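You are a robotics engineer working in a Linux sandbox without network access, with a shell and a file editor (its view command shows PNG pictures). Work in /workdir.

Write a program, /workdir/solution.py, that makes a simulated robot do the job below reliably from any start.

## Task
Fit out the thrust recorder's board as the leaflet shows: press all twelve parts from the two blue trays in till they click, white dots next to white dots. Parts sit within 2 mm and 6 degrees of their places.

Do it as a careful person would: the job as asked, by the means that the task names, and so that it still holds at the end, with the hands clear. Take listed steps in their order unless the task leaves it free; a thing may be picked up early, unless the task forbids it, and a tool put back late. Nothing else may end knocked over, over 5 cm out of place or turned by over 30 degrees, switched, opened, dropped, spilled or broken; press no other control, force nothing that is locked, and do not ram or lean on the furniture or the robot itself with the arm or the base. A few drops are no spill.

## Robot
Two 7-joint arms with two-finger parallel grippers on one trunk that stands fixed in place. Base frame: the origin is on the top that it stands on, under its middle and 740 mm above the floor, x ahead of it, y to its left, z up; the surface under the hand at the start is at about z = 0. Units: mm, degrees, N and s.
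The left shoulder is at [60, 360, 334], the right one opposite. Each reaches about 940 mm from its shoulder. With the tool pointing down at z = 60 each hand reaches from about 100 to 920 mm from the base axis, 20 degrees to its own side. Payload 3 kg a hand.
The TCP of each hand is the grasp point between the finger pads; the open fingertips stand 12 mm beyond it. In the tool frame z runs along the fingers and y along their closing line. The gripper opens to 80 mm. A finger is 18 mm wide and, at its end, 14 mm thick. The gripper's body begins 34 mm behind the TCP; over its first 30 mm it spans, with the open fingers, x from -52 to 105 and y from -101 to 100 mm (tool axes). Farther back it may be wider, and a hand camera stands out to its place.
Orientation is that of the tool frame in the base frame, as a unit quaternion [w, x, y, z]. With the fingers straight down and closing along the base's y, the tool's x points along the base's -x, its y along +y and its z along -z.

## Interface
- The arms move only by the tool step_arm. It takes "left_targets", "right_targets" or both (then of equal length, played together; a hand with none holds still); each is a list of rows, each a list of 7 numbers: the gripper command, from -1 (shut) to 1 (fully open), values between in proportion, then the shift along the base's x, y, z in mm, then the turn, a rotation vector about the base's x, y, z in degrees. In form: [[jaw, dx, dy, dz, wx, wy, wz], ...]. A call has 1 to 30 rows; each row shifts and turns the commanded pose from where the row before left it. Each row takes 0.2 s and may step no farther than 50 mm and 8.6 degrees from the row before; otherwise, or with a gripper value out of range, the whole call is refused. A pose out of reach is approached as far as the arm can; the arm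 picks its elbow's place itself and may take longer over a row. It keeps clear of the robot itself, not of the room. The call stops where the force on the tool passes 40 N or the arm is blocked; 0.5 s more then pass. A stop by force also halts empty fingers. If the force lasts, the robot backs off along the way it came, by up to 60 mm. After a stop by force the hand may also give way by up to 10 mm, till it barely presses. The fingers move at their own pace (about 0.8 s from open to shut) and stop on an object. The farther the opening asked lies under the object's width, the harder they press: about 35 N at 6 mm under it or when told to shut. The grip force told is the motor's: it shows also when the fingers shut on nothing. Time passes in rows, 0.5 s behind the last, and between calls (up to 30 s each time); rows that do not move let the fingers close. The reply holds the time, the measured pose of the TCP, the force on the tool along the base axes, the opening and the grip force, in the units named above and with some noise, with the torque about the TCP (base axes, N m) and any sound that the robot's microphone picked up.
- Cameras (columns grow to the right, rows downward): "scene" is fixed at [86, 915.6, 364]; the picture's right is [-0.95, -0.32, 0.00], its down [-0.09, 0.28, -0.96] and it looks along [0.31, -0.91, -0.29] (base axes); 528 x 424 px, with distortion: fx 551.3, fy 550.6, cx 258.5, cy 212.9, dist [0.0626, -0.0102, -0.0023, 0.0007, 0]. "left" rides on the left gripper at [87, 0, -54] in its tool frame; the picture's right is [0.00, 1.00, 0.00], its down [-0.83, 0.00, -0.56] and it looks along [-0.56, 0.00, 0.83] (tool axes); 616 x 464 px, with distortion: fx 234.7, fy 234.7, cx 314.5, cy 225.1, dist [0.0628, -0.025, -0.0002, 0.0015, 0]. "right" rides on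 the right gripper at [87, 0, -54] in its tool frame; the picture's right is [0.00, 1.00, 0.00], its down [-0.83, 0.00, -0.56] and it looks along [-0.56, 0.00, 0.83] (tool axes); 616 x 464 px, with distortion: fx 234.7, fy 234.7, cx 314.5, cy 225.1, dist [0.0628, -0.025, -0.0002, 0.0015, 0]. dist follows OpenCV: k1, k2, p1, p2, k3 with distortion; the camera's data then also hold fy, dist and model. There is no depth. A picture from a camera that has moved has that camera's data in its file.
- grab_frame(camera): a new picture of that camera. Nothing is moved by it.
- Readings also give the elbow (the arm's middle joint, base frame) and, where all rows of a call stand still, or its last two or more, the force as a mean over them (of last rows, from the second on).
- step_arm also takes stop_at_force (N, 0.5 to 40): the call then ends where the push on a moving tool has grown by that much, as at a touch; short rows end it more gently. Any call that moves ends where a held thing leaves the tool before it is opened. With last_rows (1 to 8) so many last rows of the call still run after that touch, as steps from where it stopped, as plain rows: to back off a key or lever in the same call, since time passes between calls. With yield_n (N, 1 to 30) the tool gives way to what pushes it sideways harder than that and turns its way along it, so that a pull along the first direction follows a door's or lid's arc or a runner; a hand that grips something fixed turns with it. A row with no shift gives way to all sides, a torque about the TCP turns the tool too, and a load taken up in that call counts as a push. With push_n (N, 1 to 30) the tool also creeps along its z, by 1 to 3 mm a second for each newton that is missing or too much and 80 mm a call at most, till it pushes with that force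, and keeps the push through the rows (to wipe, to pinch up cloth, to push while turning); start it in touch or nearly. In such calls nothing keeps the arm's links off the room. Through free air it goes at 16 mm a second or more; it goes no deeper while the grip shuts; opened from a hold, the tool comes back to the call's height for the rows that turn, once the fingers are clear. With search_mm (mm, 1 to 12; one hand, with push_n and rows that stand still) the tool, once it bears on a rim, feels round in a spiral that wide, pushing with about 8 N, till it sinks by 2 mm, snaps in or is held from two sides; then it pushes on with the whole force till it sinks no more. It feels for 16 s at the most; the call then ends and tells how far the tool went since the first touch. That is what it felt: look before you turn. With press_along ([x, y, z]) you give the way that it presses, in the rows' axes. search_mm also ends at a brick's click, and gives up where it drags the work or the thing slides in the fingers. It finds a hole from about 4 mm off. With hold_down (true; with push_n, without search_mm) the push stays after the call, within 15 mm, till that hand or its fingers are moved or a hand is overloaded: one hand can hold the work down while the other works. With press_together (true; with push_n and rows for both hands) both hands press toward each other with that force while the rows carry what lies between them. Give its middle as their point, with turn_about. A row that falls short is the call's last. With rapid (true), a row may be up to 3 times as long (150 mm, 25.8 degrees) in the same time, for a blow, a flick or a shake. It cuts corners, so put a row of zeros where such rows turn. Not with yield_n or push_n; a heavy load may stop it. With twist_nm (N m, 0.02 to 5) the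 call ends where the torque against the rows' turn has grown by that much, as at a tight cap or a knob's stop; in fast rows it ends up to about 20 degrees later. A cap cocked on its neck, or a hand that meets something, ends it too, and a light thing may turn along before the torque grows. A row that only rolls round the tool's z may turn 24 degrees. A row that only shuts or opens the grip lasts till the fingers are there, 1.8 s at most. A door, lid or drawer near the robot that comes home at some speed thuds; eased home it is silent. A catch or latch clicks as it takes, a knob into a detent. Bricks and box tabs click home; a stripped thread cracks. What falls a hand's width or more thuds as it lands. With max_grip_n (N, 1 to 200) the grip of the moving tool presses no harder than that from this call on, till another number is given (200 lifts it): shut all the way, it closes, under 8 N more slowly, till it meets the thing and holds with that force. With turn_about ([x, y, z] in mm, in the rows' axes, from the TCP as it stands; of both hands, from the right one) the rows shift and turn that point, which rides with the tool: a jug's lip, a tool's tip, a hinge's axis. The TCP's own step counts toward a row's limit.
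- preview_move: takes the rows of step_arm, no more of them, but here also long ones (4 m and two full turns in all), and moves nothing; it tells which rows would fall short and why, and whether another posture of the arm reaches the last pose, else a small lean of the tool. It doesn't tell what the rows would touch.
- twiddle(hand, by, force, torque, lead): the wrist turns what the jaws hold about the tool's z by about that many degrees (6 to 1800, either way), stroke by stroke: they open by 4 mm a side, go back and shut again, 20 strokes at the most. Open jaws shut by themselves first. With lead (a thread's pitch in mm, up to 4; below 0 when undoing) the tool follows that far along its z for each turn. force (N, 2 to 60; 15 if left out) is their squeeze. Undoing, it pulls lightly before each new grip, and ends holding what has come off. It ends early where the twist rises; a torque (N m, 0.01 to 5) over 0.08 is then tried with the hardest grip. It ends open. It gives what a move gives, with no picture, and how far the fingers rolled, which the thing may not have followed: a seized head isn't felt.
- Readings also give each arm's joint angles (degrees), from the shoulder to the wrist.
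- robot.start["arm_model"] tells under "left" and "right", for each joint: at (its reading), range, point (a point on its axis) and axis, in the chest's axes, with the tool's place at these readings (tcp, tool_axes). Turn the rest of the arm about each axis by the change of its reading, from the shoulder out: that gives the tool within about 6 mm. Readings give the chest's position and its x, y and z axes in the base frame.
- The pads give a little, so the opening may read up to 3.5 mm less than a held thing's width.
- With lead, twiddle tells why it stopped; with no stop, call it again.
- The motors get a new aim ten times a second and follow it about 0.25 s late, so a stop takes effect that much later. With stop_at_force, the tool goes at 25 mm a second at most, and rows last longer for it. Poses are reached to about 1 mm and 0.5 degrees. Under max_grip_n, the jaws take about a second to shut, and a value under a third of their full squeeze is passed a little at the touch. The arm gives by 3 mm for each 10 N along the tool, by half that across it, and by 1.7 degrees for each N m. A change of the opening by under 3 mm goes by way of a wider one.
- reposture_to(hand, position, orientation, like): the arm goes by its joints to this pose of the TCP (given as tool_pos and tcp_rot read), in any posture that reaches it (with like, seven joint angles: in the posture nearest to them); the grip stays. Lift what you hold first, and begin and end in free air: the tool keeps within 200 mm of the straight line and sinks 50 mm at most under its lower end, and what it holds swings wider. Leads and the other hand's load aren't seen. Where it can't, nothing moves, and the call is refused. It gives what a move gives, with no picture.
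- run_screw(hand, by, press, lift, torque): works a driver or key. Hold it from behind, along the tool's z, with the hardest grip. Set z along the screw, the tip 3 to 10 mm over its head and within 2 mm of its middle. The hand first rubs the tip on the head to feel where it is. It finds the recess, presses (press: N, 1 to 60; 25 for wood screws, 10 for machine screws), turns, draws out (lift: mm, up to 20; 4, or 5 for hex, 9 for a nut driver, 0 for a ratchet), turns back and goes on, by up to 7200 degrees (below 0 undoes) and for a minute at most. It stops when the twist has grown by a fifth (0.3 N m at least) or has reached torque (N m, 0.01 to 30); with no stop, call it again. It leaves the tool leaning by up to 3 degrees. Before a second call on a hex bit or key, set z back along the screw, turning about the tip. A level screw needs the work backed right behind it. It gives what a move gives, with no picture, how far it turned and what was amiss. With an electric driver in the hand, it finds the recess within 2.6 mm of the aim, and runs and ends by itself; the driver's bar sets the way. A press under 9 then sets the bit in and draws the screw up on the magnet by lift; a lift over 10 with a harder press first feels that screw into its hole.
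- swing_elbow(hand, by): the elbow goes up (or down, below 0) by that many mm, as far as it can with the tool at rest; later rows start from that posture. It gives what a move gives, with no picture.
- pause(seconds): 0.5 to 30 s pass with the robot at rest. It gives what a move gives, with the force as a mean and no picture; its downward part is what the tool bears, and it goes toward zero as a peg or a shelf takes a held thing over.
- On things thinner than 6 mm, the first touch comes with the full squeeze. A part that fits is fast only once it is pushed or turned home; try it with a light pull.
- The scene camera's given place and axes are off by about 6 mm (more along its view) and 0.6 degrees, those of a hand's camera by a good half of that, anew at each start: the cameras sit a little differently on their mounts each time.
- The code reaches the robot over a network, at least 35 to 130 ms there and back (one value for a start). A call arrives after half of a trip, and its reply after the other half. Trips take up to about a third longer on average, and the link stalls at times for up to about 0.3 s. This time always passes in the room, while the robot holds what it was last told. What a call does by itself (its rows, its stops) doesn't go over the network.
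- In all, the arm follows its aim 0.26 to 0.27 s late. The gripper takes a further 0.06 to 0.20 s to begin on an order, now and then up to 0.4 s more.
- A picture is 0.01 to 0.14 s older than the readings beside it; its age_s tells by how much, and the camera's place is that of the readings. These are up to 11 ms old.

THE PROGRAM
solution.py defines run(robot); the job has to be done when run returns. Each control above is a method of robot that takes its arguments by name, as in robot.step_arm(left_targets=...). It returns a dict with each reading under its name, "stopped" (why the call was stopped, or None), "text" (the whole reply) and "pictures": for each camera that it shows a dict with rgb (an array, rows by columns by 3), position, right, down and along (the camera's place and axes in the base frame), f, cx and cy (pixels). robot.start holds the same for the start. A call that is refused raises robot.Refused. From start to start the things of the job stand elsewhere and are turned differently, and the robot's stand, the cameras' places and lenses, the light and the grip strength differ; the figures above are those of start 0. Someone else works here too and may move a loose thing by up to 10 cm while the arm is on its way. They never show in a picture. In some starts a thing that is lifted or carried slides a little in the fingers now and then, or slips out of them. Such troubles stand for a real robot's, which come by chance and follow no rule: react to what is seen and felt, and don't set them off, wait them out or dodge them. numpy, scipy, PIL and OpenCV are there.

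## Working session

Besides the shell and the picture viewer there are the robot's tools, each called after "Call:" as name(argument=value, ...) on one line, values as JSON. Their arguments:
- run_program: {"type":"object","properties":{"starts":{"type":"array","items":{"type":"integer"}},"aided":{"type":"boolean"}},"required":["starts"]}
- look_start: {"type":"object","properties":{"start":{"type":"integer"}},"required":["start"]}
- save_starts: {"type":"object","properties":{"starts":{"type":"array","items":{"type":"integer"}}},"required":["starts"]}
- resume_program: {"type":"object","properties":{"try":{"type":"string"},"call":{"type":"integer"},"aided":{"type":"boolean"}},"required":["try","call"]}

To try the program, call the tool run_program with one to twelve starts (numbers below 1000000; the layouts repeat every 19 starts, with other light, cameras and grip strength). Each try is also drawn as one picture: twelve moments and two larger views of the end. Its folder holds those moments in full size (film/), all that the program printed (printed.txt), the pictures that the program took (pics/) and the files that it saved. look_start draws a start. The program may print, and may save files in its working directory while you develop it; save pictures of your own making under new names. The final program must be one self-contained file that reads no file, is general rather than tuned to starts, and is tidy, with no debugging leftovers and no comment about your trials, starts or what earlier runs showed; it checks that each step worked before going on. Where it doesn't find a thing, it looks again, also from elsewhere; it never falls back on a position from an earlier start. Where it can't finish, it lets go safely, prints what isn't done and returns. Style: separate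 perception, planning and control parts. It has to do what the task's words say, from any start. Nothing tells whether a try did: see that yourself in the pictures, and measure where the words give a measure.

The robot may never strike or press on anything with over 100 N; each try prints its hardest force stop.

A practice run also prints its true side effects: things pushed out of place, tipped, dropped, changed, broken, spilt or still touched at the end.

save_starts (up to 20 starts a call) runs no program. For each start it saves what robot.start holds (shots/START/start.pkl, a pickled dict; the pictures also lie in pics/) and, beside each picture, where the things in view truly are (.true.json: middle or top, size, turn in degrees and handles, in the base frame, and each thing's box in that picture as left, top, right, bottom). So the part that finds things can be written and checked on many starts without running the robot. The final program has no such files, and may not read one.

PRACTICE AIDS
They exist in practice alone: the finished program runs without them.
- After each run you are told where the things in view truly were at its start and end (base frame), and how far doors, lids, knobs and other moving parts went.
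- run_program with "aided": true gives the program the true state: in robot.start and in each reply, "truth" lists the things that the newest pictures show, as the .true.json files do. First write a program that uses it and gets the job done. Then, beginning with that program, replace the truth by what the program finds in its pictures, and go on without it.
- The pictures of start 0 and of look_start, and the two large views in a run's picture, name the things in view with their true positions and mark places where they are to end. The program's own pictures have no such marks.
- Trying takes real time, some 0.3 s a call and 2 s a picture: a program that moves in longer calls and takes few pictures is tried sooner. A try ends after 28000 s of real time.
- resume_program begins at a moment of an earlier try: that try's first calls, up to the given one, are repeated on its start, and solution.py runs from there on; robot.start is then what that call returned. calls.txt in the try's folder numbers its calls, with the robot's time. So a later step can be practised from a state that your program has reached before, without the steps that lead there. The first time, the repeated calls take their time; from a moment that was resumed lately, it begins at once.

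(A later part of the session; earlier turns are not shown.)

```bash
cd /workdir; cat src/m_room.py src/l_links.py
```

```text
# ======================================================================================================================
# Planning: what stands where
# ======================================================================================================================

class Boxes:
    """A set of boxes, each with its middle, its axes (as columns) and its half sizes."""

    def __init__(self, middles=(), axes=(), halves=()):
        self.middles, self.halves = np.reshape(middles, (-1, 3)), np.reshape(halves, (-1, 3))
        self.axes = np.reshape(axes, (-1, 3, 3))
        self.extents = np.einsum('nij,nj->ni', abs(self.axes), self.halves)

    @classmethod
    def between(cls, low, high, margin=0.):
        low, high = np.reshape(low, (-1, 3)), np.reshape(high, (-1, 3))
        return cls((low + high) / 2, [np.eye(3)] * len(low), (high - low) / 2 + margin)

    @classmethod
    def round(cls, shape, margin=0.):
        return cls.between(shape.low, shape.high, margin)

    @classmethod
    def column(cls, place, radius, z0, z1, count=3):
        return cls([[*place[:2], (z0 + z1) / 2]] * count, [rot(Z * 180 * step / count) for step in range(count)],
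                   [[radius, radius * np.tan(np.pi / 2 / count), (z1 - z0) / 2]] * count)

    @classmethod
    def rod(cls, start, end, radius=2.):
        return cls((start + end) / 2, least_turn(Z, end - start), [radius, radius, norm(end - start) / 2])

    def at(self, *poses):
        """The set at a pose, or a copy of it at each of several."""
        return Boxes([pose(self.middles) for pose in poses], [pose.R @ self.axes for pose in poses],
                     [self.halves] * len(poses))

    def __add__(self, other):
        return Boxes(*(np.concatenate(pair) for pair in zip((self.middles, self.axes, self.halves),
                                                            (other.middles, other.axes, other.halves))))

    def bottom(self):
        return float((self.middles - self.extents)[:, 2].min())

    def distances(self, points):
        """How far each of the points is from the nearest box."""
        inside = points.reshape(1, -1, 3) @ self.axes - self.middles[:, None] @ self.axes
        return np.linalg.norm(np.maximum(abs(inside) - self.halves[:, None], 0), axis=2).min(0).reshape(points.shape[:-1])

    def gap(self, other, enough=10.):
        """A lower bound of the distance between the two sets, up to `enough`; below zero where they overlap."""
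        apart = abs(self.middles[:, None] - other.middles) - self.extents[:, None] - other.extents
        i, j = np.nonzero(apart.max(2) < enough)
        if not len(i):
            return enough
        one, two = self.axes[i].transpose(0, 2, 1), other.axes[j].transpose(0, 2, 1)
        lines = np.concatenate([one, two, np.cross(one[:, :, None], two[:, None]).reshape(-1, 9, 3)], axis=1)
        lengths = np.linalg.norm(lines, axis=2)
        gaps = (abs(lines @ (self.middles[i] - other.middles[j])[..., None])
                - abs(lines @ self.axes[i]) @ self.halves[i][..., None]
                - abs(lines @ other.axes[j]) @ other.halves[j][..., None])[..., 0]
        return min(enough, float(np.where(lengths > .05, gaps / np.maximum(lengths, .05), -np.inf).max(1).min()))


SHOULDERS = {'left': np.array([60., 360, 334]), 'right': np.array([60., -360, 334])}
ROBOT_BOXES = sum((Boxes.column(shoulder, radius, z0, z1, 8) for shoulder in SHOULDERS.values()  # with the margin that
                   for radius, z0, z1 in ((85, 0, 400), (99, 40, 90))), Boxes.between([-100, -50, 0], [50, 50, 900]))  # it keeps
HAND_BOXES = Boxes.round(Shape(HAND_SOLIDS), 2.) + Boxes.round(Shape(WRIST_SOLIDS), 5.)
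FAR_HALF = Boxes.between([545, -2000, 0], [2000, 2000, 300])  # kept clear of till it is known what stands there
CLUTTER_HEIGHT = 80.


@functools.lru_cache(maxsize=None)
def hand_boxes(opening):
    return Boxes.round(Shape(finger_solids(opening))) + HAND_BOXES


def boxes_over(mask, chart, height, band=10):
    """Boxes of one height that cover a mask on a chart."""
    lows, highs = [], []
    for column in range(0, mask.shape[1], band):
        steps = np.flatnonzero(np.diff(np.r_[0, mask[:, column:column + band].any(1), 0]))
        for start, end in steps.reshape(-1, 2):
            used = column + np.flatnonzero(mask[start:end, column:column + band].any(0))
            lows.append(chart.places([used[0], start]))
            highs.append(chart.places([used[-1], end], height))
    return Boxes.between(lows, highs, 5.)


def standing_bounds(shape):
    """The bounds of what stands up from the deck in a socket's shape."""
    tall = shape.high[:, 2] > DECK_Z
    return shape.low[tall].min(0), shape.high[tall].max(0)


class Part:
    """A loose part: at first only a place and the kinds that it may be, after a close look its kind and pose."""

    def __init__(self, kinds, place, is_likely=True):
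        self.kinds, self.place, self.is_likely = kinds, place, is_likely
        self.pose, self.views = None, []

    @property
    def kind(self):
        return self.kinds[0]

    def identify(self, kind, pose, views):
        self.kinds, self.place, self.is_likely = (kind,), pose(kind.shape.middle), True
        self.pose, self.views = pose, views

    def forget(self, shift=0.):
        self.place, self.pose, self.views = self.place + shift * FLAT[:3], None, []

    def is_piece_of(self, other):
        """Whether this is only a spot on another part that has been looked at closely."""
        if other is self or other.pose is None or (self.pose and self.kind.radius >= other.kind.radius):
            return False
        return Boxes.column(self.place, 1, self.place[2] - 3, self.place[2] + 3).gap(other.boxes()) < 0

    def boxes(self):
        if self.pose is None:
            return Boxes.column(self.place, max(kind.radius for kind in self.kinds) + 2, 0, 26)
        return Boxes.between(*self.kind.shape.bounds, .3).at(self.pose)


class Scene:
    """All that is known about the table."""

    def __init__(self):
        self.board, self.leaflet, self.seated = None, None, []
        self.trays, self.parts = [], []
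        self.free_span = np.array([-500., 500])  # between which y there is no wall; at first only what the robot fills
        self.standing, self.small = FAR_HALF, Boxes()

    @property
    def bulky(self):
        right, left = self.free_span
        walls = Boxes.between([[-900, left, 0], [-900, right - 500, 0]], [[900, left + 500, 2000], [900, right, 2000]])
        return ROBOT_BOXES + walls + self.standing

    def note_room(self, right, left):
        self.free_span = np.array([min(self.free_span[0], right), max(self.free_span[1], left)])

    def note_leaflet(self, overview, margin):
        self.leaflet = overview.find_leaflet()
        self.standing = (Boxes.round(LEAFLET, margin).at(self.leaflet @ LEAFLET_LEAN)
                         + Boxes.between([LEAFLET_DEPTH + 15, -2000, 0], [600, 2000, 2000]).at(self.leaflet))

    def note_all(self, overview):
        """Takes in all that a new survey shows."""
        self.note_leaflet(overview, 4.)
        self.trays = overview.find_trays()
        self.small = Boxes()
        for tray in self.trays:
            stands, pose = overview.find_stands(tray)
            self.small += Boxes.between(TRAY.low[1:], TRAY.high[1:], .3).at(tray) + Boxes.round(stands, .3).at(pose)
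        leaflet = grow(overview.covered_by(LEAFLET, self.leaflet @ LEAFLET_LEAN, 10), 2)
        board = grow(overview.footprint(BOARD_BASE, self.board), 2)
        trays = [grow(overview.footprint(TRAY, tray), 5) for tray in self.trays]
        bulk, clutter = overview.find_clutter(np.any([leaflet, grow(board, 5)] + trays, axis=0))
        self.standing += boxes_over(clutter, overview.chart, CLUTTER_HEIGHT)
        self.note_room(*overview.find_table())
        weight = np.select([leaflet | bulk, grow(clutter, 5), board], [0, .2, .5], 1)
        self.parts = []  # so that the parts known so far aren't taken for background
        found = sorted(overview.find_parts(weight, self.known(), self.seated), key=first, reverse=True)
        self.parts = [Part(kinds, place, is_likely) for strength, kinds, place, is_likely in found
                      if strength > (.08 if is_likely else .2) and ROBOT_BOXES.distances(place) > 14]

    def note_part(self, part, finding, views):
        """Takes in a close look at a part. If it seems to lie about on the floor, it most likely does."""
        kind, pose = finding.kind, finding.pose
        height = lowest(kind, pose) - self.floor_at(pose(kind.shape.middle))
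        part.identify(kind, pose.shifted(-.7 * height * Z * (height < 2.5)), views)
        self.parts = [one for one in self.parts if not any(one.is_piece_of(other) for other in self.parts)]

    def known(self, without=None):
        """The shapes and poses of the board and of the parts that have been looked at closely, but for one part."""
        seated = [socket for socket in self.seated if socket is not without]
        return ([(shape, self.board) for shape in [BOARD_BASE, DECK] + board_shapes(seated)]
                + [(part.kind.shape, part.pose) for part in self.parts if part.pose and part is not without])

    def obstacles(self, without=None):
        """All that a hand must keep clear of, but for one part or socket. The table and the trays' floors are left out."""
        boxes = self.bulky + self.small
        if self.board:
            bounds = np.array([BOARD_BASE.bounds] + [standing_bounds(shape) for socket, shape
                                                     in zip(SOCKETS, board_shapes(self.seated)) if socket is not without])
            boxes += Boxes.between(bounds[:, 0], bounds[:, 1]).at(self.board)
        return sum((part.boxes() for part in self.parts if part.is_likely and part is not without), boxes)

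    def is_at_seat(self, kind, pose, socket):
        """Whether a part at this pose stands in a socket, be it home or not."""
        seat = self.board @ socket.seat
        return norm((pose.p - seat.p)[:2]) < 2.5 and kind.turn_between(pose, seat) < 8

    def floor_at(self, place):
        """The height of what a part at this place would stand on."""
        def is_over(shape, pose):
            return bool((abs(pose.inv()(place)[:2]) < shape.bounds[1, :2]).all())

        on_tray = any(is_over(TRAY, tray) for tray in self.trays)
        return self.board.p[2] + (DECK_Z if is_over(BOARD_BASE, self.board) else TRAY_FLOOR_Z if on_tray else 0)


# ======================================================================================================================
# Planning: ways for the hands
# ======================================================================================================================

DOWN = np.diag([-1., 1, -1])
WRIST_MIDDLE, WRIST_RANGE = {'left': -45., 'right': 45.}, 160.
NEAREST_REACH, FARTHEST_REACH = 252., 790.


def side_of(hand):
    return np.sign(SHOULDERS[hand][1])


def other_hand(hand):
    return 'left' if hand == 'right' else 'right'


def hand_turn(yaw, tilt=0., roll=0.):
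    """The tool's axes: fingers down, tilted with the camera's side down, rolled with one finger down, and turned."""
    return rot(Z * yaw) @ rot(X * roll) @ rot(-Y * tilt) @ DOWN


def yaw_of(pose):
    return heading(pose.R[:, 1]) - 90


def bearing(hand, point):
    return heading(point - SHOULDERS[hand])


def wrist_turn(hand, pose):
    """How far the wrist is turned from the middle of its range."""
    return wrap(yaw_of(pose) - bearing(hand, pose.p) - WRIST_MIDDLE[hand])


def radius_of(hand, pose):
    """How far the wrist stands out from the shoulder, as seen from above."""
    return norm((pose.p - 200 * pose.R[:, 2] - SHOULDERS[hand])[:2])


def strain(hand, pose):
    """How awkward a pose is for an arm: nothing in the middle of its reach, infinite beyond it."""
    radius, turn = radius_of(hand, pose), abs(wrist_turn(hand, pose))
    if not NEAREST_REACH < radius < FARTHEST_REACH or turn > WRIST_RANGE or pose.p[0] < 30:
        return np.inf
    return (turn / 130) ** 4 + max(0, 310 - radius) / 30 + max(0, radius - 560) / 100


def easiest_strain(hand, place):
    return min(3., strain(hand, Pose(place, hand_turn(bearing(hand, place) + WRIST_MIDDLE[hand]))))


def straight(start, marks, pace=25., turn=8.):
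    """Poses, close together, on the straight ways from mark to mark."""
    poses = []
    for mark in marks:
        twist = start.twist_to(mark)
        count = int(np.ceil(max(norm(twist[:3]) / pace, norm(twist[3:]) / turn, 1)))
        poses += [start.nudged(twist * step / count) for step in range(1, count + 1)]
        start = mark
    return poses


def tops(hand, pose, height):
    """The poses at a height that a hand may rise to: straight up, back along its fingers, or away from the shoulders."""
    rise = height - pose.p[2]
    if rise < 3:
        return [pose]
    away = pose
    for name, shoulder in SHOULDERS.items():
        out = (away.p - 200 * away.R[:, 2] - shoulder) * FLAT[:3]
        away = away.shifted(unit(out) * max(0, (330 if name == hand else 240) - norm(out)))
    return [top.at_height(height) for top in (pose, pose @ Pose(-rise * Z), away)]


class Navigator:
    """Finds ways for an arm. Near the table its tool glides straight; higher up the arm swings by its joints."""

    HEIGHTS = (110., 200., 330.)  # from where swings start and where they end
    DETOURS = (np.random.default_rng(0).normal(size=(60, 7)) * np.linspace(0, 32, 60)[:, None]
               * [1, 1, .5, 1, .5, 1, .5])

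    def __init__(self, hand, linkage, body, obstacles, bulky):
        self.hand, self.linkage, self.body, self.obstacles, self.bulky = hand, linkage, body, obstacles, bulky

    def hand_room(self, poses):
        boxes = self.body.at(*poses)
        return min(boxes.gap(self.obstacles, 21.), boxes.bottom() - 20)

    def link_room(self, postures):
        balls = self.linkage.balls(postures)
        return np.minimum(self.bulky.distances(balls), balls[..., 2] - 15).min(1) - self.linkage.LINK_RADIUS

    def margins(self, postures):
        """For each posture: the room for its links, the play of its joints and its agility."""
        return np.c_[self.link_room(postures), self.linkage.play(postures), self.linkage.agility(postures)]

    def hand_gets_through(self, start, marks):
        """Whether the hand keeps 8 mm clear on a glide, or else as clear as at its ends."""
        needed = min(8., self.hand_room([start]) - .5, self.hand_room(marks[-1:]) - .5)
        return self.hand_room(straight(start, marks, 15., 4.)) > needed

    def glide(self, postures, start, marks):
        """What those of the postures come to in which the arm can follow its tool from mark to mark."""
        postures = np.reshape(postures, (-1, 7))
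        if not len(postures):
            return postures
        needed, are_fine = np.minimum(self.margins(postures) - [3, 1, .01], [0, 1, .06]), True
        for pose in straight(start, marks):
            postures, are_there = self.linkage.solve(postures, pose, 3)
            are_fine &= are_there & (self.margins(postures) > needed).all(1)
        return postures[are_fine]

    def short_ways(self, posture, start, goal, onward):
        """Glides to a goal that is near, straight or up and over, from which the arm can glide on."""
        twist = start.twist_to(goal)
        if norm(twist[:3]) < 130 and norm(twist[3:]) < 50:
            for marks in ([goal], [pose.at_height(max(pose.p[2], 85)) for pose in (start, goal)] + [goal]):
                if self.hand_gets_through(start, marks) and len(self.glide(posture, start, [*marks, *onward])):
                    yield marks

    def exits(self, posture, start, height):
        """Glides up to a height."""
        for top in tops(self.hand, start, height):
            if top is not start and self.hand_gets_through(start, [top]) and len(self.glide(posture, start, [top])):
                yield [top]

    def entries(self, goal, onward, height):
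        """Postures at a height from which the arm can glide down to a goal and on from there; the easiest first."""
        end, *back = [goal, *onward][::-1]
        postures = self.linkage.postures_for(end)
        if len(postures):
            postures = postures[(self.margins(postures) > [4, 2, .07]).all(1)]
            postures = postures[np.argsort(self.linkage.awkwardness(postures))]
        easy, cramped = [], []  # the robot seldom swings to where a joint is near its end, or the hand near its body
        for top in tops(self.hand, goal, height):
            if not easy and self.hand_gets_through(goal, [top]):
                is_roomy = self.body.at(top).gap(ROBOT_BOXES, 21.) > 20
                for posture in self.glide(postures, end, back + [top]):
                    (easy if is_roomy and self.linkage.play(posture) > 11 else cramped).append(posture)
        return unlike(easy + cramped)

    def can_swing(self, one, two):
        """Whether all keeps clear as the joints go evenly from one posture to another, and the tool doesn't stray far."""
        postures = np.linspace(one, two, int(abs(two - one).max() / 3) + 3)
        tools = self.linkage.tools(postures)
        places, rooms = np.array([tool.p for tool in tools]), self.link_room(postures)
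        strays = np.linalg.norm(places - np.linspace(places[0], places[-1], len(places)), axis=1)
        return (strays.max() < 170 and places[:, 2].min() > places[[0, -1], 2].min() - 30
                and rooms.min() > min(10, rooms[[0, -1]].min() - 2)
                and self.hand_room(tools) > min(20, self.hand_room([tools[0], tools[-1]]) - 1))

    def swings(self, one, two):
        """The postures by which the arm can swing from one posture to another; none if no way is found."""
        if self.can_swing(one, two):
            return [two]
        stops = (one + two) / 2 + self.DETOURS
        for stop in stops[(self.margins(stops) > [10, 5, .05]).all(1)]:
            if self.hand_room(self.linkage.tools(stop)) > 20 and self.can_swing(one, stop) and self.can_swing(stop, two):
                return [stop, two]
        return []


def unlike(postures):
    """The first few of the postures that differ clearly from each other."""
    kept = []
    for posture in postures:
        if len(kept) < 3 and all(abs(posture - other).max() > 20 for other in kept):
            kept.append(posture)
    return kept


# ======================================================================================================================
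# Planning: the arm's joints and links
# ======================================================================================================================

class Linkage:
    """An arm's geometry. A posture is a row of seven joint angles; the methods work on many postures at once."""

    LINK_RADIUS = 65.

    def __init__(self, model, chest):
        self.at, self.range = np.array(model['at'], float), np.array(model['range'], float)
        self.points, self.axes = chest(model['point']), np.array([chest.R @ unit(axis) for axis in model['axis']])
        self.tool = chest @ Pose(model['tcp'], np.transpose(model['tool_axes']))

    def frames(self, postures):
        """A point on each joint's axis, those axes, the tool's place and the tool's axes."""
        angles = np.radians(np.reshape(postures, (-1, 7)) - self.at)[..., None, None]
        turn, shift = np.tile(np.eye(3), (len(angles), 1, 1)), np.zeros((len(angles), 3))
        points, axes = [], []
        for angle, point, axis in zip(angles.swapaxes(0, 1), self.points, self.axes):
            points.append(turn @ point + shift)
            axes.append(turn @ axis)
            turn = turn @ (np.eye(3) + np.sin(angle) * skew(axis) + (1 - np.cos(angle)) * skew(axis) @ skew(axis))
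            shift = points[-1] - turn @ point
        return np.stack(points, 1), np.stack(axes, 1), turn @ self.tool.p + shift, turn @ self.tool.R

    def slopes(self, postures):
        """How the tool shifts (in units of 400 mm) and turns with each joint; and the tool's place and axes."""
        points, axes, place, turn = self.frames(postures)
        return np.concatenate([np.cross(axes, place[:, None] - points) / 400, axes], axis=2), place, turn

    def tools(self, postures):
        return [Pose(place, turn) for place, turn in zip(*self.frames(postures)[2:])]

    def balls(self, postures):
        """For each posture, the middles of balls that cover the elbow, the forearm and the wrist."""
        points, axes = (array.swapaxes(0, 1) for array in self.frames(postures)[:2])
        elbow, wrist = points[3], points[5]
        return np.stack([elbow - 45 * axes[3], elbow + 45 * axes[3], (2 * elbow + wrist) / 3, (elbow + 2 * wrist) / 3,
                         wrist - 60 * axes[5], wrist + 60 * axes[5]], axis=1)

    def solve(self, postures, pose, rounds):
        """Brings postures to a pose of the tool by the least motion, as the robot does; and tells which got there."""
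        postures = np.array(postures, float).reshape(-1, 7)
        for _ in range(rounds):
            slopes, place, turn = self.slopes(postures)
            miss = np.c_[(pose.p - place) / 400, Rotation.from_matrix(pose.R @ turn.swapaxes(1, 2)).as_rotvec()]
            step = slopes @ np.linalg.solve(slopes.swapaxes(1, 2) @ slopes + 1e-4 * np.eye(6), miss[..., None])
            postures += np.degrees(step[..., 0] / np.maximum(1, abs(step).max(1) / .45))
        return postures, np.linalg.norm(miss, axis=1) < .01

    def postures_for(self, pose):
        """Postures of all sorts, with the elbow swung out or not, in which the tool is at a pose."""
        ahead = heading(pose.p - 200 * pose.R[:, 2] - self.points[1])
        seeds = np.array([[ahead - swing, lean, swing, 130, roll, 40, 0] for swing in range(-80, 81, 20)
                          for lean in (-30, 35) for roll in (-80, 0, 80)], float)
        turns = self.frames(seeds)[3].swapaxes(1, 2) @ pose.R
        seeds[:, 6] = np.degrees(np.arctan2(turns[:, 1, 0] - turns[:, 0, 1], turns[:, 0, 0] + turns[:, 1, 1]))
        postures, are_there = self.solve(seeds, pose, 12)
        middle = self.range.mean(1)
        postures = middle + wrap(postures - middle)
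        return postures[are_there & (self.play(postures) > 0)]

    def play(self, postures):
        """How far each posture is from the nearest end of a joint's range."""
        return np.minimum(postures - self.range[:, 0], self.range[:, 1] - postures).min(-1)

    def agility(self, postures):
        """How readily the tool moves in its least easy direction: nothing where two joints do the same."""
        return np.linalg.svd(self.slopes(postures)[0], compute_uv=False)[:, -1]

    def awkwardness(self, postures):
        """Nothing for an agile posture with the elbow up, the forearm not rolled and no joint near its end."""
        return ((postures[:, 2] / 55) ** 2 + (postures[:, 4] / 90) ** 2 + np.maximum(0, 16 - self.play(postures)) / 6
                + np.maximum(0, .13 - self.agility(postures)) * 30)
```

```bash
cd /workdir; cat dev/z_log.py dev/z_focus.py dev/lg.sh dev/mk.sh; dev/lg.sh 96 170 | head -120
```

```text
# ---- development only ----
import pickle, time, traceback, os, sys
np.set_printoptions(precision=2,suppress=True,linewidth=200)
REPLAY=globals().get('REPLAY')
LOG=sys.stdout if REPLAY else open('log.txt','w')
class Capped(BaseException): pass
CAP=1900
class Spy:
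    def __init__(s,robot):
        s.r=robot; s.start=robot.start; s.Refused=robot.Refused; s.n=0; s.truth=[]; s.rec=None if REPLAY else open('rec.pkl','wb'); s.t=0; s.note('start',{},robot.start)
    def note(s,name,k,r):
        if isinstance(r,dict):
            s.truth=r.get('truth') or s.truth; s.t=r.get('t',s.t)
            r={**r,'pictures':{c:{**p,'rgb':cv2.imencode('.png',p['rgb'])[1]} for c,p in r.get('pictures',{}).items() if name in('start','grab_frame')}} if s.rec else r
        if s.rec: pickle.dump((name,k,r),s.rec); s.rec.flush()
    def __getattr__(s,n):
        def f(**k):
            s.n+=1
            if s.t>CAP: raise Capped
            try: r=getattr(s.r,n)(**k)
            except s.Refused as e: s.note(n,k,str(e)); log('   REFUSED',n,str(e)[:150]); raise
            s.note(n,k,r)
            if n=='preview_move':
                if 'every row' not in r['text']: log('   pv',r['text'].split()[0],r['text'].split('(row')[-1].replace('(1 is at the shoulder)','').replace(' reaches the last pose','').split('; it does')[0][:110])
            else:
                if r.get('stopped'): log('   stop',str(r['stopped']).replace('the force on the tool changed by as much as was asked','TOUCH').split('; the commanded')[0][11:170])
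                for l in r['text'].split('\n'):
                    if l.startswith('heard'): log('  ',l)
            return r
        return f
def log(*a): print('%4d'%SPY.n,*a,file=LOG,flush=True)
def P(p): return '%s y%.0f t%.0f'%(p.p.round(1),yaw_of(p),angle_between(-p.R[:,2],Z))
def truth_near(kind,pose,R=np.eye(3)):
    c=pose(kind.shape.middle); T=[t for t in SPY.truth if t['name'].split()[-1] in kind.name or t['name'].split()[1] in kind.name]
    T=[t for t in T if norm(c-t['centre'])<25]
    if not T: return ''
    t=min(T,key=lambda t:norm(c-t['centre'])); return 'TRUE d%s dyaw %.0f tilt %s'%(((c-t['centre'])@R).round(1),wrap(heading(pose.R[:,0])-t['yaw']),t['tilt'])
def after(owner,name,tell,before=None):
    old=owner[name] if isinstance(owner,dict) else getattr(owner,name)
    def new(*a,**k):
        t=time.process_time(); b=before(*a,**k) if before else None
        try: r=old(*a,**k)
        except Setback as e:
            if not hasattr(e,'told'): e.told=1; log('!!! SETBACK in',name,e)
            raise
        try: s=tell(r,b,*a,**k) if tell else None
        except Exception as e: s='LOGFAIL %r'%e
        t=time.process_time()-t
        if s: log(name,s,'(%.0fs)'%t if t>4 else '')
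        return r
    if isinstance(owner,dict): owner[name]=new
    else: setattr(owner,name,new)
G=globals()
after(G,'search_board',lambda r,b,*a:'%.2f %s %.0f'%(r[0],r[1].p.round(),heading(r[1].R[:,0])))
after(G,'calibrate',lambda r,b,v,*a:'%d views %s %s board %s %.1f misfit %.2f'%(len(v),r[0].p,rotvec(r[0].R),r[1].p,heading(r[1].R[:,0]),r[2]))
after(G,'recognise',lambda r,b,k,v,pl,*a:'%dv '%len(v)+('None %s %s'%(k[0].name,pl.round()) if r is None else '%s %s y%.0f up%s low%.1f s%.1f m%.2f %s'%(r.kind.name,r.pose(r.kind.shape.middle).round(1),heading(r.pose.R[:,0]),r.pose.R[2].round(1),lowest(r.kind,r.pose),r.strength,r.margin,truth_near(r.kind,r.pose))))
after(G,'refit',lambda r,b,k,v,p,*a:'%dv %s s%.1f %s'%(len(v),p.twist_to(r[0])[[0,1,2,5]].round(1),r[1],truth_near(k,r[0])))
after(G,'fit_grip',lambda r,b,v,k,g,*x:'%s marks %s %s'%(g.twist_to(r).round(1),[round(sum(c.marks(k,v.tool@r@Pose(R=rot(Z*t))) for c in gather([v],(v.tool@r)(k.shape.middle),k.radius+3,()))) for t in(0,180)],truth_near(k,v.tool@r,v.tool.R)))
after(G,'fit_offered',lambda r,b,k,o,v,p:'%s facing %.0f dot %.0f %s'%(p.twist_to(r[0]).round(1),heading(r[1].R[:,0]),r[2],truth_near(k,r[0])))
_tb=track_board
def track_board(*a):
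    r=_tb(*a); G['LIKE']=r[0]; return r
after(Scout,'follow_board',lambda r,b,s,*a:'%s %.2f %s'%(r,LIKE,b.twist_to(s.scene.board)[[0,1,2,5]].round(1)),lambda s,*a:s.scene.board)
after(Scene,'note_all',lambda r,b,s,o:'leaflet %s trays %s\n      '%(s.leaflet.p.round(),[t.p[:2].round().tolist() for t in s.trays])+' '.join('%s%s%s'%(p.kind.name[:4],p.place[:2].round().astype(int).tolist(),'' if p.is_likely else '?') for p in s.parts))
after(Fitter,'advance',None,lambda s,k:log('=====',k.label,'t=%.0f cpu=%.0f'%(SPY.t,time.process_time())))
after(Fitter,'pick',None,lambda s,h,p,o:log('pick',h,P(p.pose@o.tool),'in part',o.tool.p.round(1),'open',o.opening,'cost %.1f'%o.cost))
after(Fitter,'drag',None,lambda s,a,p,t,sh:log('drag',a.name,P(p.pose@t),sh))
after(Fitter,'hand_over',None,lambda s,a,b,t,m:log('hand_over',m.p,P(m@t.tool)))
after(Fitter,'put_down',lambda r,b,s,a:str(s.scene.parts[0].place.round()))
after(Fitter,'make_safe',lambda *a:'done')
after(Scout,'feel_table_height',lambda r,b,s,a:'%.2f'%r)
after(Fitter,'push_home',lambda r,*a:str(r))
after(Arm,'is_held_down',lambda r,b,a:'%s %s'%(r,a.force))
after(Scout,'sees_seated',lambda r,*a:'' if r else 'NO')
after(Hands,'try_travel',lambda r,b,s,a,g,*x,**k:'' if r else 'NO %s %s'%(a.name,P(g)))
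after(Arm,'swing',lambda r,b,a,q,*x:'%s off %s'%(q.round(),(a.posture-q).round()) if r and abs(a.posture-q).max()>12 else '')
after(Arm,'ease_in',lambda r,b,a,p,*x:'short %.1f off %s F %s'%(r,((a.pose.p-p.p)@p.R).round(1),a.force))
after(G,'buzzer_spin',lambda r,b,v,p:'%d %s'%(r,truth_near(BUZZER,p)))
after(Arm,'rub',lambda r,b,a,*x:' '.join('%.1f/%.0f/%.0f'%(p[2],f[2],norm(f[:2])) for p,f in STEPS),lambda *a:STEPS.clear())
after(Arm,'grip',lambda r,b,a,k,p,h:'w %.1f/%.1f F %s'%(a.width,h.width,a.force))
STEPS=[]
after(Arm,'step',lambda r,b,a,*x:STEPS.append((a.pose.p,a.force)))
after(Arm,'press',lambda r,b,a,g,*x:'%s h%.1f %s '%(*r,P(g))+' '.join('%.1f/%.0f'%(p[2]-g.p[2],f[2]) for p,f in STEPS)+' side %s F %s'%(((STEPS[-2][0]-g.p)@g.R)[:2].round(1),(STEPS[-2][1]@g.R)[:2].round()),lambda *a:STEPS.clear())
for _n in('find','get_bearings','survey','confirm'): after(Scout,_n,None)
for _n in('take_stock','seat','check_seated'): after(Fitter,_n,None)
after(Fitter,'inspect',lambda *a:'done',lambda s:log('===== INSPECT'))
Fitter.MOST_STEPS=10
_run=run
def run(robot):
    global SPY
    SPY=Spy(robot)
    try: _run(SPY)
    except Capped: log('CAPPED')
    except Exception: log(traceback.format_exc()); raise
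    log('END t=%.0f cpu=%.0f'%(SPY.t,time.process_time()))


# ---- focus experiment ----
BOARDS={0:(356,4,-94),1:(338,-80,-3),2:(354,6,-91),3:(338,-72,-84),4:(365,40,-90),5:(378,-159,-69),6:(258,40,-92),7:(351,-65,-86),8:(362,-73,-94),9:(324,48,-93),10:(392,-9,-87),11:(313,88,-92),12:(379,-60,-87),13:(326,-45,-89),14:(365,90,-90),15:(362,103,-6),16:(306,101,-87),17:(292,-79,-159),18:(394,240,-106)}
FOCUS={0:'CURRENT DISPLAY',1:'BUZZER POWER',2:'CPU BUZZER+',3:'CLOCK/ BUZZER-',4:'THRUST TORQUE',7:'CLOCK RELAY',9:'CLOCK',10:'FUSE MOTOR POWER',11:'THRUST TORQUE',12:'CURRENT/ MENU',13:'MOTOR POWER',14:'BUZZER+ CURRENT/',16:'CURRENT CLOCK',17:'CURRENT CPU',15:'BUZZER',18:'BUZZER CLOCK'}
CAP=620; Fitter.MOST_STEPS=6
def focus():
    if 'PLAN' not in G:
        b=[t for t in SPY.start['truth'] if 'carrier' in t['name']][0]; n=min(BOARDS,key=lambda k:norm(np.r_[b['centre'][:2],b['yaw']]-BOARDS[k]))
        G['PLAN']={w.strip('+-/'):w[-1] for w in FOCUS[n].split()}; log('layout',n,PLAN)
    return PLAN
Fitter.waiting=lambda s:[k for l in focus() for k in SOCKETS if k.label==l and k not in s.scene.seated]
_seat_choices=seat_choices
def seat_choices(scene,socket,*a):
    err={'+':12,'-':-12}.get(focus().get(socket.label),0)
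    return [(c,p@Pose(R=rot(Z*err))) for c,p in _seat_choices(scene,socket,*a)]
_advance=Fitter.advance
def advance(s,socket):
    if focus()[socket.label]!='/': return _advance(s,socket)
    PLAN[socket.label]=''; part=s.scout.find(socket.kind)
    H=[h for h in holds(part.kind,Z,(33,-33),0) if abs(h.tool.R[0,1])>.9]
    for hand,hold in one_of_each_turn(pick_choices(s.scene,part,H)):
        tool=part.pose@hold.tool
        if s.can_reach(hand,tool) and s.get_above(hand,tool,hold.opening):
            arm=s.pick(hand,part,hold); hold.side=max((rot(X*a)@Z for a in(74,-74)),key=lambda v:-v@hold.tool.R[:,2]); log('ON EDGE'); s.put_down(arm); return
Fitter.advance=advance
#!/bin/bash
cd /workdir; cut -c1-${2:-200} $(ls -d runs/*_start$1 | tail -1)/log.txt | sed 's/  */ /g; s/\[ /[/g'
#!/bin/bash
# usage: mk.sh [extra files]  -> solution.py
cd /workdir; cat src/[a-y]_*.py "$@" > solution.py; python3 -m py_compile solution.py && wc -l solution.py
 8 layout 1 {'BUZZER': 'R', 'POWER': 'R'}
 8 make_safe done 
 19 search_board 0.54 [337. -83. 0.] -4 
 19 search_board 0.39 [334. -77. 0.] -3 
 52 stop row 7 (right hand): TOUCH
 54 feel_table_height 0.60 
 54 calibrate 6 views [82.05 -2.1 -51.25] [-26.91 -27.02 87.44] board [338.09 -80.59 0.48] -3.2 misfit 1.01 (17s)
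 92 stop row 8 (left hand): TOUCH
 94 feel_table_height 0.50 
 94 calibrate 6 views [83.27 2.35 -51.47] [-26.46 -27.01 86.98] board [338.08 -80.55 0.35] -3.0 misfit 0.79 (16s)
 124 swing [3. -2. 1. 133. 3. 84. 4.] off [12. 0. -12. -0. -0. 0. 0.] 
 128 swing [-11. 0. -4. 130. -8. 83. -12.] off [16. 0. -16. 0. 0. -0. -0.] 
 131 follow_board True 0.46 [-0.1 0.1 -0. -0.2] 
 131 note_all leaflet [516. -30. 0.] trays [[365.0, -316.0], [365.0, 195.0]]
 rela[236, -359] ampl[324, 277] ampl[451, -303] curr[352, -408] ampl[314, 192] knob[274, -306] ampl[271, 48] proc[277, 111] cloc[313, 345] knob[468, 288] disp[202, 2
 131 ===== BUZZER t=176 cpu=61
 139 recognise 1v knob [274.7 -304.9 11.9] y-5 up[-0. -0. 1.] low4.6 s6.0 m0.89 TRUE d[-0.3 0.1 -0.1] dyaw -2 tilt 0 
 142 recognise 2v knob [274.7 -304.9 11.2] y-0 up[-0. -0. 1.] low3.9 s2.3 m0.69 TRUE d[-0.3 0.1 -0.8] dyaw 3 tilt 0 (4s)
 142 recognise 2v relay [237.2 -358.8 9.8] y2 up[-0. -0. 1.] low-0.4 s4.9 m0.09 TRUE d[-0.8 0.2 -0.2] dyaw 0 tilt 0 
 148 recognise 1v buzzer [462.2 285.7 11.3] y-165 up[0.3 0.9 0. ] low4.4 s5.5 m0.12 TRUE d[0.2 -0.3 0.3] dyaw 1 tilt 90 
 154 recognise 2v buzzer [462.3 285.7 11.2] y-165 up[0.2 1. -0. ] low4.4 s4.9 m0.07 TRUE d[0.3 -0.3 0.2] dyaw 1 tilt 90 
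 156 drag left [461.6 288.2 29.9] y-60 t0 [-24.25 -14. 0. ]
 157 refit 3v [-0. -0.1 0.1 0.1] s5.2 TRUE d[0.3 -0.4 0.2] dyaw 1 tilt 90 
 162 stop row 4 (left hand): TOUCH
 163 ease_in short 3.2 off [-0. -0.4 -3.2] F [-0.4 -0.4 1.2] 
 173 rub 30.2/4/1 30.2/2/1 30.0/6/3 30.3/4/1 30.0/5/3 29.9/3/1 29.9/7/2 30.0/5/2 29.7/6/2 29.8/7/2 
 209 follow_board True 0.45 [0.4 -0.1 -0.1 -0.2] 
 209 note_all leaflet [516. -35. 0.] trays [[365.0, -315.0], [365.0, 190.0]]
 rela[236, -359] ampl[325, 274] ampl[451, -304] curr[352, -409] ampl[314, 188] knob[274, -307] proc[276, 107] ampl[271, 47] fuse[480, -61] cloc[312, 346] disp[202, 2
 209 ===== BUZZER t=283 cpu=94
 217 recognise 1v knob [274.8 -305. 12.1] y21 up[-0. -0. 1.] low4.8 s5.9 m0.90 TRUE d[-0.2 -0. 0.1] dyaw 24 tilt 0 
 220 recognise 2v knob [274.8 -305. 11.4] y22 up[-0. -0. 1.] low4.1 s2.3 m0.74 TRUE d[-0.2 -0. -0.6] dyaw 25 tilt 0 (4s)
 220 recognise 2v relay [237.5 -358.8 10.2] y2 up[-0. -0. 1.] low-0.0 s4.9 m0.08 TRUE d[-0.5 0.2 0.2] dyaw 0 tilt 0 
 255 follow_board True 0.42 [0.1 -0.1 -0.1 0.2] 
 255 note_all leaflet [516. -34. 0.] trays [[365.0, -316.0], [365.0, 190.0]]
 rela[236, -359] ampl[325, 274] ampl[451, -305] curr[352, -409] ampl[314, 188] knob[274, -307] proc[276, 107] ampl[271, 47] cloc[312, 346] fuse[480, -61] knob[450, 2
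 263 recognise 1v knob [275.1 -305.4 19.1] y11 up[0. -0. 1.] low11.8 s5.2 m0.86 TRUE d[0.1 -0.4 7.1] dyaw 14 tilt 0 
 269 recognise 2v knob [274.9 -305. 11.5] y-10 up[0. -0. 1.] low4.2 s2.8 m0.91 TRUE d[-0.1 -0. -0.5] dyaw -7 tilt 0 
 269 recognise 2v relay [237.5 -358.9 10.4] y2 up[-0. -0. 1.] low0.2 s4.9 m0.07 TRUE d[-0.5 0.1 0.4] dyaw 0 tilt 0 
 275 recognise 1v buzzer [450.4 274.6 12. ] y14 up[0.2 -1. 0. ] low5.2 s4.9 m0.07 TRUE d[0.4 -0.4 1. ] dyaw 0 tilt 90 
 278 recognise 2v buzzer [450.2 274.5 11. ] y13 up[-0.9 -0.3 -0. ] low4.1 s4.2 m0.03 TRUE d[0.2 -0.5 -0. ] dyaw -1 tilt 90 
 284 recognise 3v buzzer [450.3 274.5 10.9] y14 up[-1. -0.2 -0. ] low4.1 s4.1 m0.05 TRUE d[0.3 -0.5 -0.1] dyaw -0 tilt 90 (6s)
 286 drag left [449.7 277. 29.8] y-60 t0 [-27.05 -7.25 0. ]
 287 refit 4v [0. 0. -0.2 0.1] s4.3 TRUE d[0.3 -0.5 -0.1] dyaw -0 tilt 90 
 293 stop row 5 (left hand): TOUCH
 294 ease_in short 3.3 off [-0.2 0.7 -3.3] F [-0.4 -0.5 0.7] 
 304 rub 30.0/0/1 29.9/3/2 29.8/6/1 29.9/6/2 29.9/3/1 29.6/6/1 29.9/4/1 29.8/5/1 30.1/5/1 29.7/5/1 
 339 swing [-11. 0. -4. 130. -8. 83. -12.] off [14. 0. -14. 0. 0. 0. -0.] 
 342 follow_board True 0.45 [-0.7 -0.2 -0. 0.1] 
 342 note_all leaflet [516. -29. 0.] trays [[365.0, -315.0], [365.0, 189.0]]
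 rela[236, -359] ampl[325, 272] ampl[450, -304] curr[352, -409] ampl[314, 187] knob[272, -307] proc[276, 106] ampl[271, 47] cloc[312, 344] knob[438, 272] disp[202, 2
 342 ===== BUZZER t=469 cpu=159
 350 recognise 1v knob [275. -305.1 10.5] y24 up[-0. 0. 1.] low3.2 s5.7 m0.54 TRUE d[0. -0.1 -1.5] dyaw 27 tilt 0 
 357 recognise 2v knob [275. -305.1 11.2] y5 up[-0. -0. 1.] low3.9 s3.6 m0.58 TRUE d[0. -0.1 -0.8] dyaw 8 tilt 0 (5s)
 357 recognise 2v relay [237.5 -358.6 10.9] y2 up[-0. -0. 1.] low0.7 s4.7 m0.08 TRUE d[-0.5 0.4 0.9] dyaw 0 tilt 0 
 364 recognise 1v buzzer [438.5 270.7 12.5] y-167 up[0.3 0.9 -0. ] low5.6 s5.4 m0.08 TRUE d[0.5 -0.3 1.5] dyaw 179 tilt 90 
 370 recognise 2v buzzer [438.2 270.6 10.8] y14 up[0.3 -0.9 0. ] low3.9 s4.2 m0.08 TRUE d[0.2 -0.4 -0.2] dyaw -0 tilt 90 
 380 pick right [440. 263.3 18.1] y-256 t0 in part [2.4 -6.6 0. ] open 22 cost 1.3
 381 refit 1v [-0.2 0.8 0. 0.1] s4.7 TRUE d[0. 0.4 0.1] dyaw -0 tilt 90 
 386 ease_in short -0.3 off [0.3 0.4 0.3] F [0.4 0.2 -0.6] 
 388 grip w 13.0/14.0 F [-0.9 0.2 1.4] 
 389 hand_over [400. 0. 140.] [400. 15.9 155.9] y-90 t45
 395 fit_grip [-0. 0.2 -1.6 0.2 0.1 1.2] marks [0, 0] TRUE d[0.1 0.1 -0.7] dyaw -3 tilt 45 
 405 fit_offered [-0.5 4. 1.2 -1.9 1.9 -1.9] facing 6 dot 690 TRUE d[-0.3 4.6 1.4] dyaw -5 tilt 45 
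 412 ease_in short 0.2 off [-0.5 -1.3 -0.2] F [0.1 -0.5 -0.3] 
 415 !!! SETBACK in grip the left hand did not get a proper hold of the buzzer
 423 fit_grip [-0. 0.2 0.2 0.1 0.3 0.6] marks [0, 0] TRUE d[-0.6 -0.1 -0.2] dyaw -1 tilt 91 
 425 stop row 7 (right hand): TOUCH
 427 put_down [210. 30. 7.] 
 433 make_safe done 
 444 CAPPED
 444 END t=620 cpu=182
```

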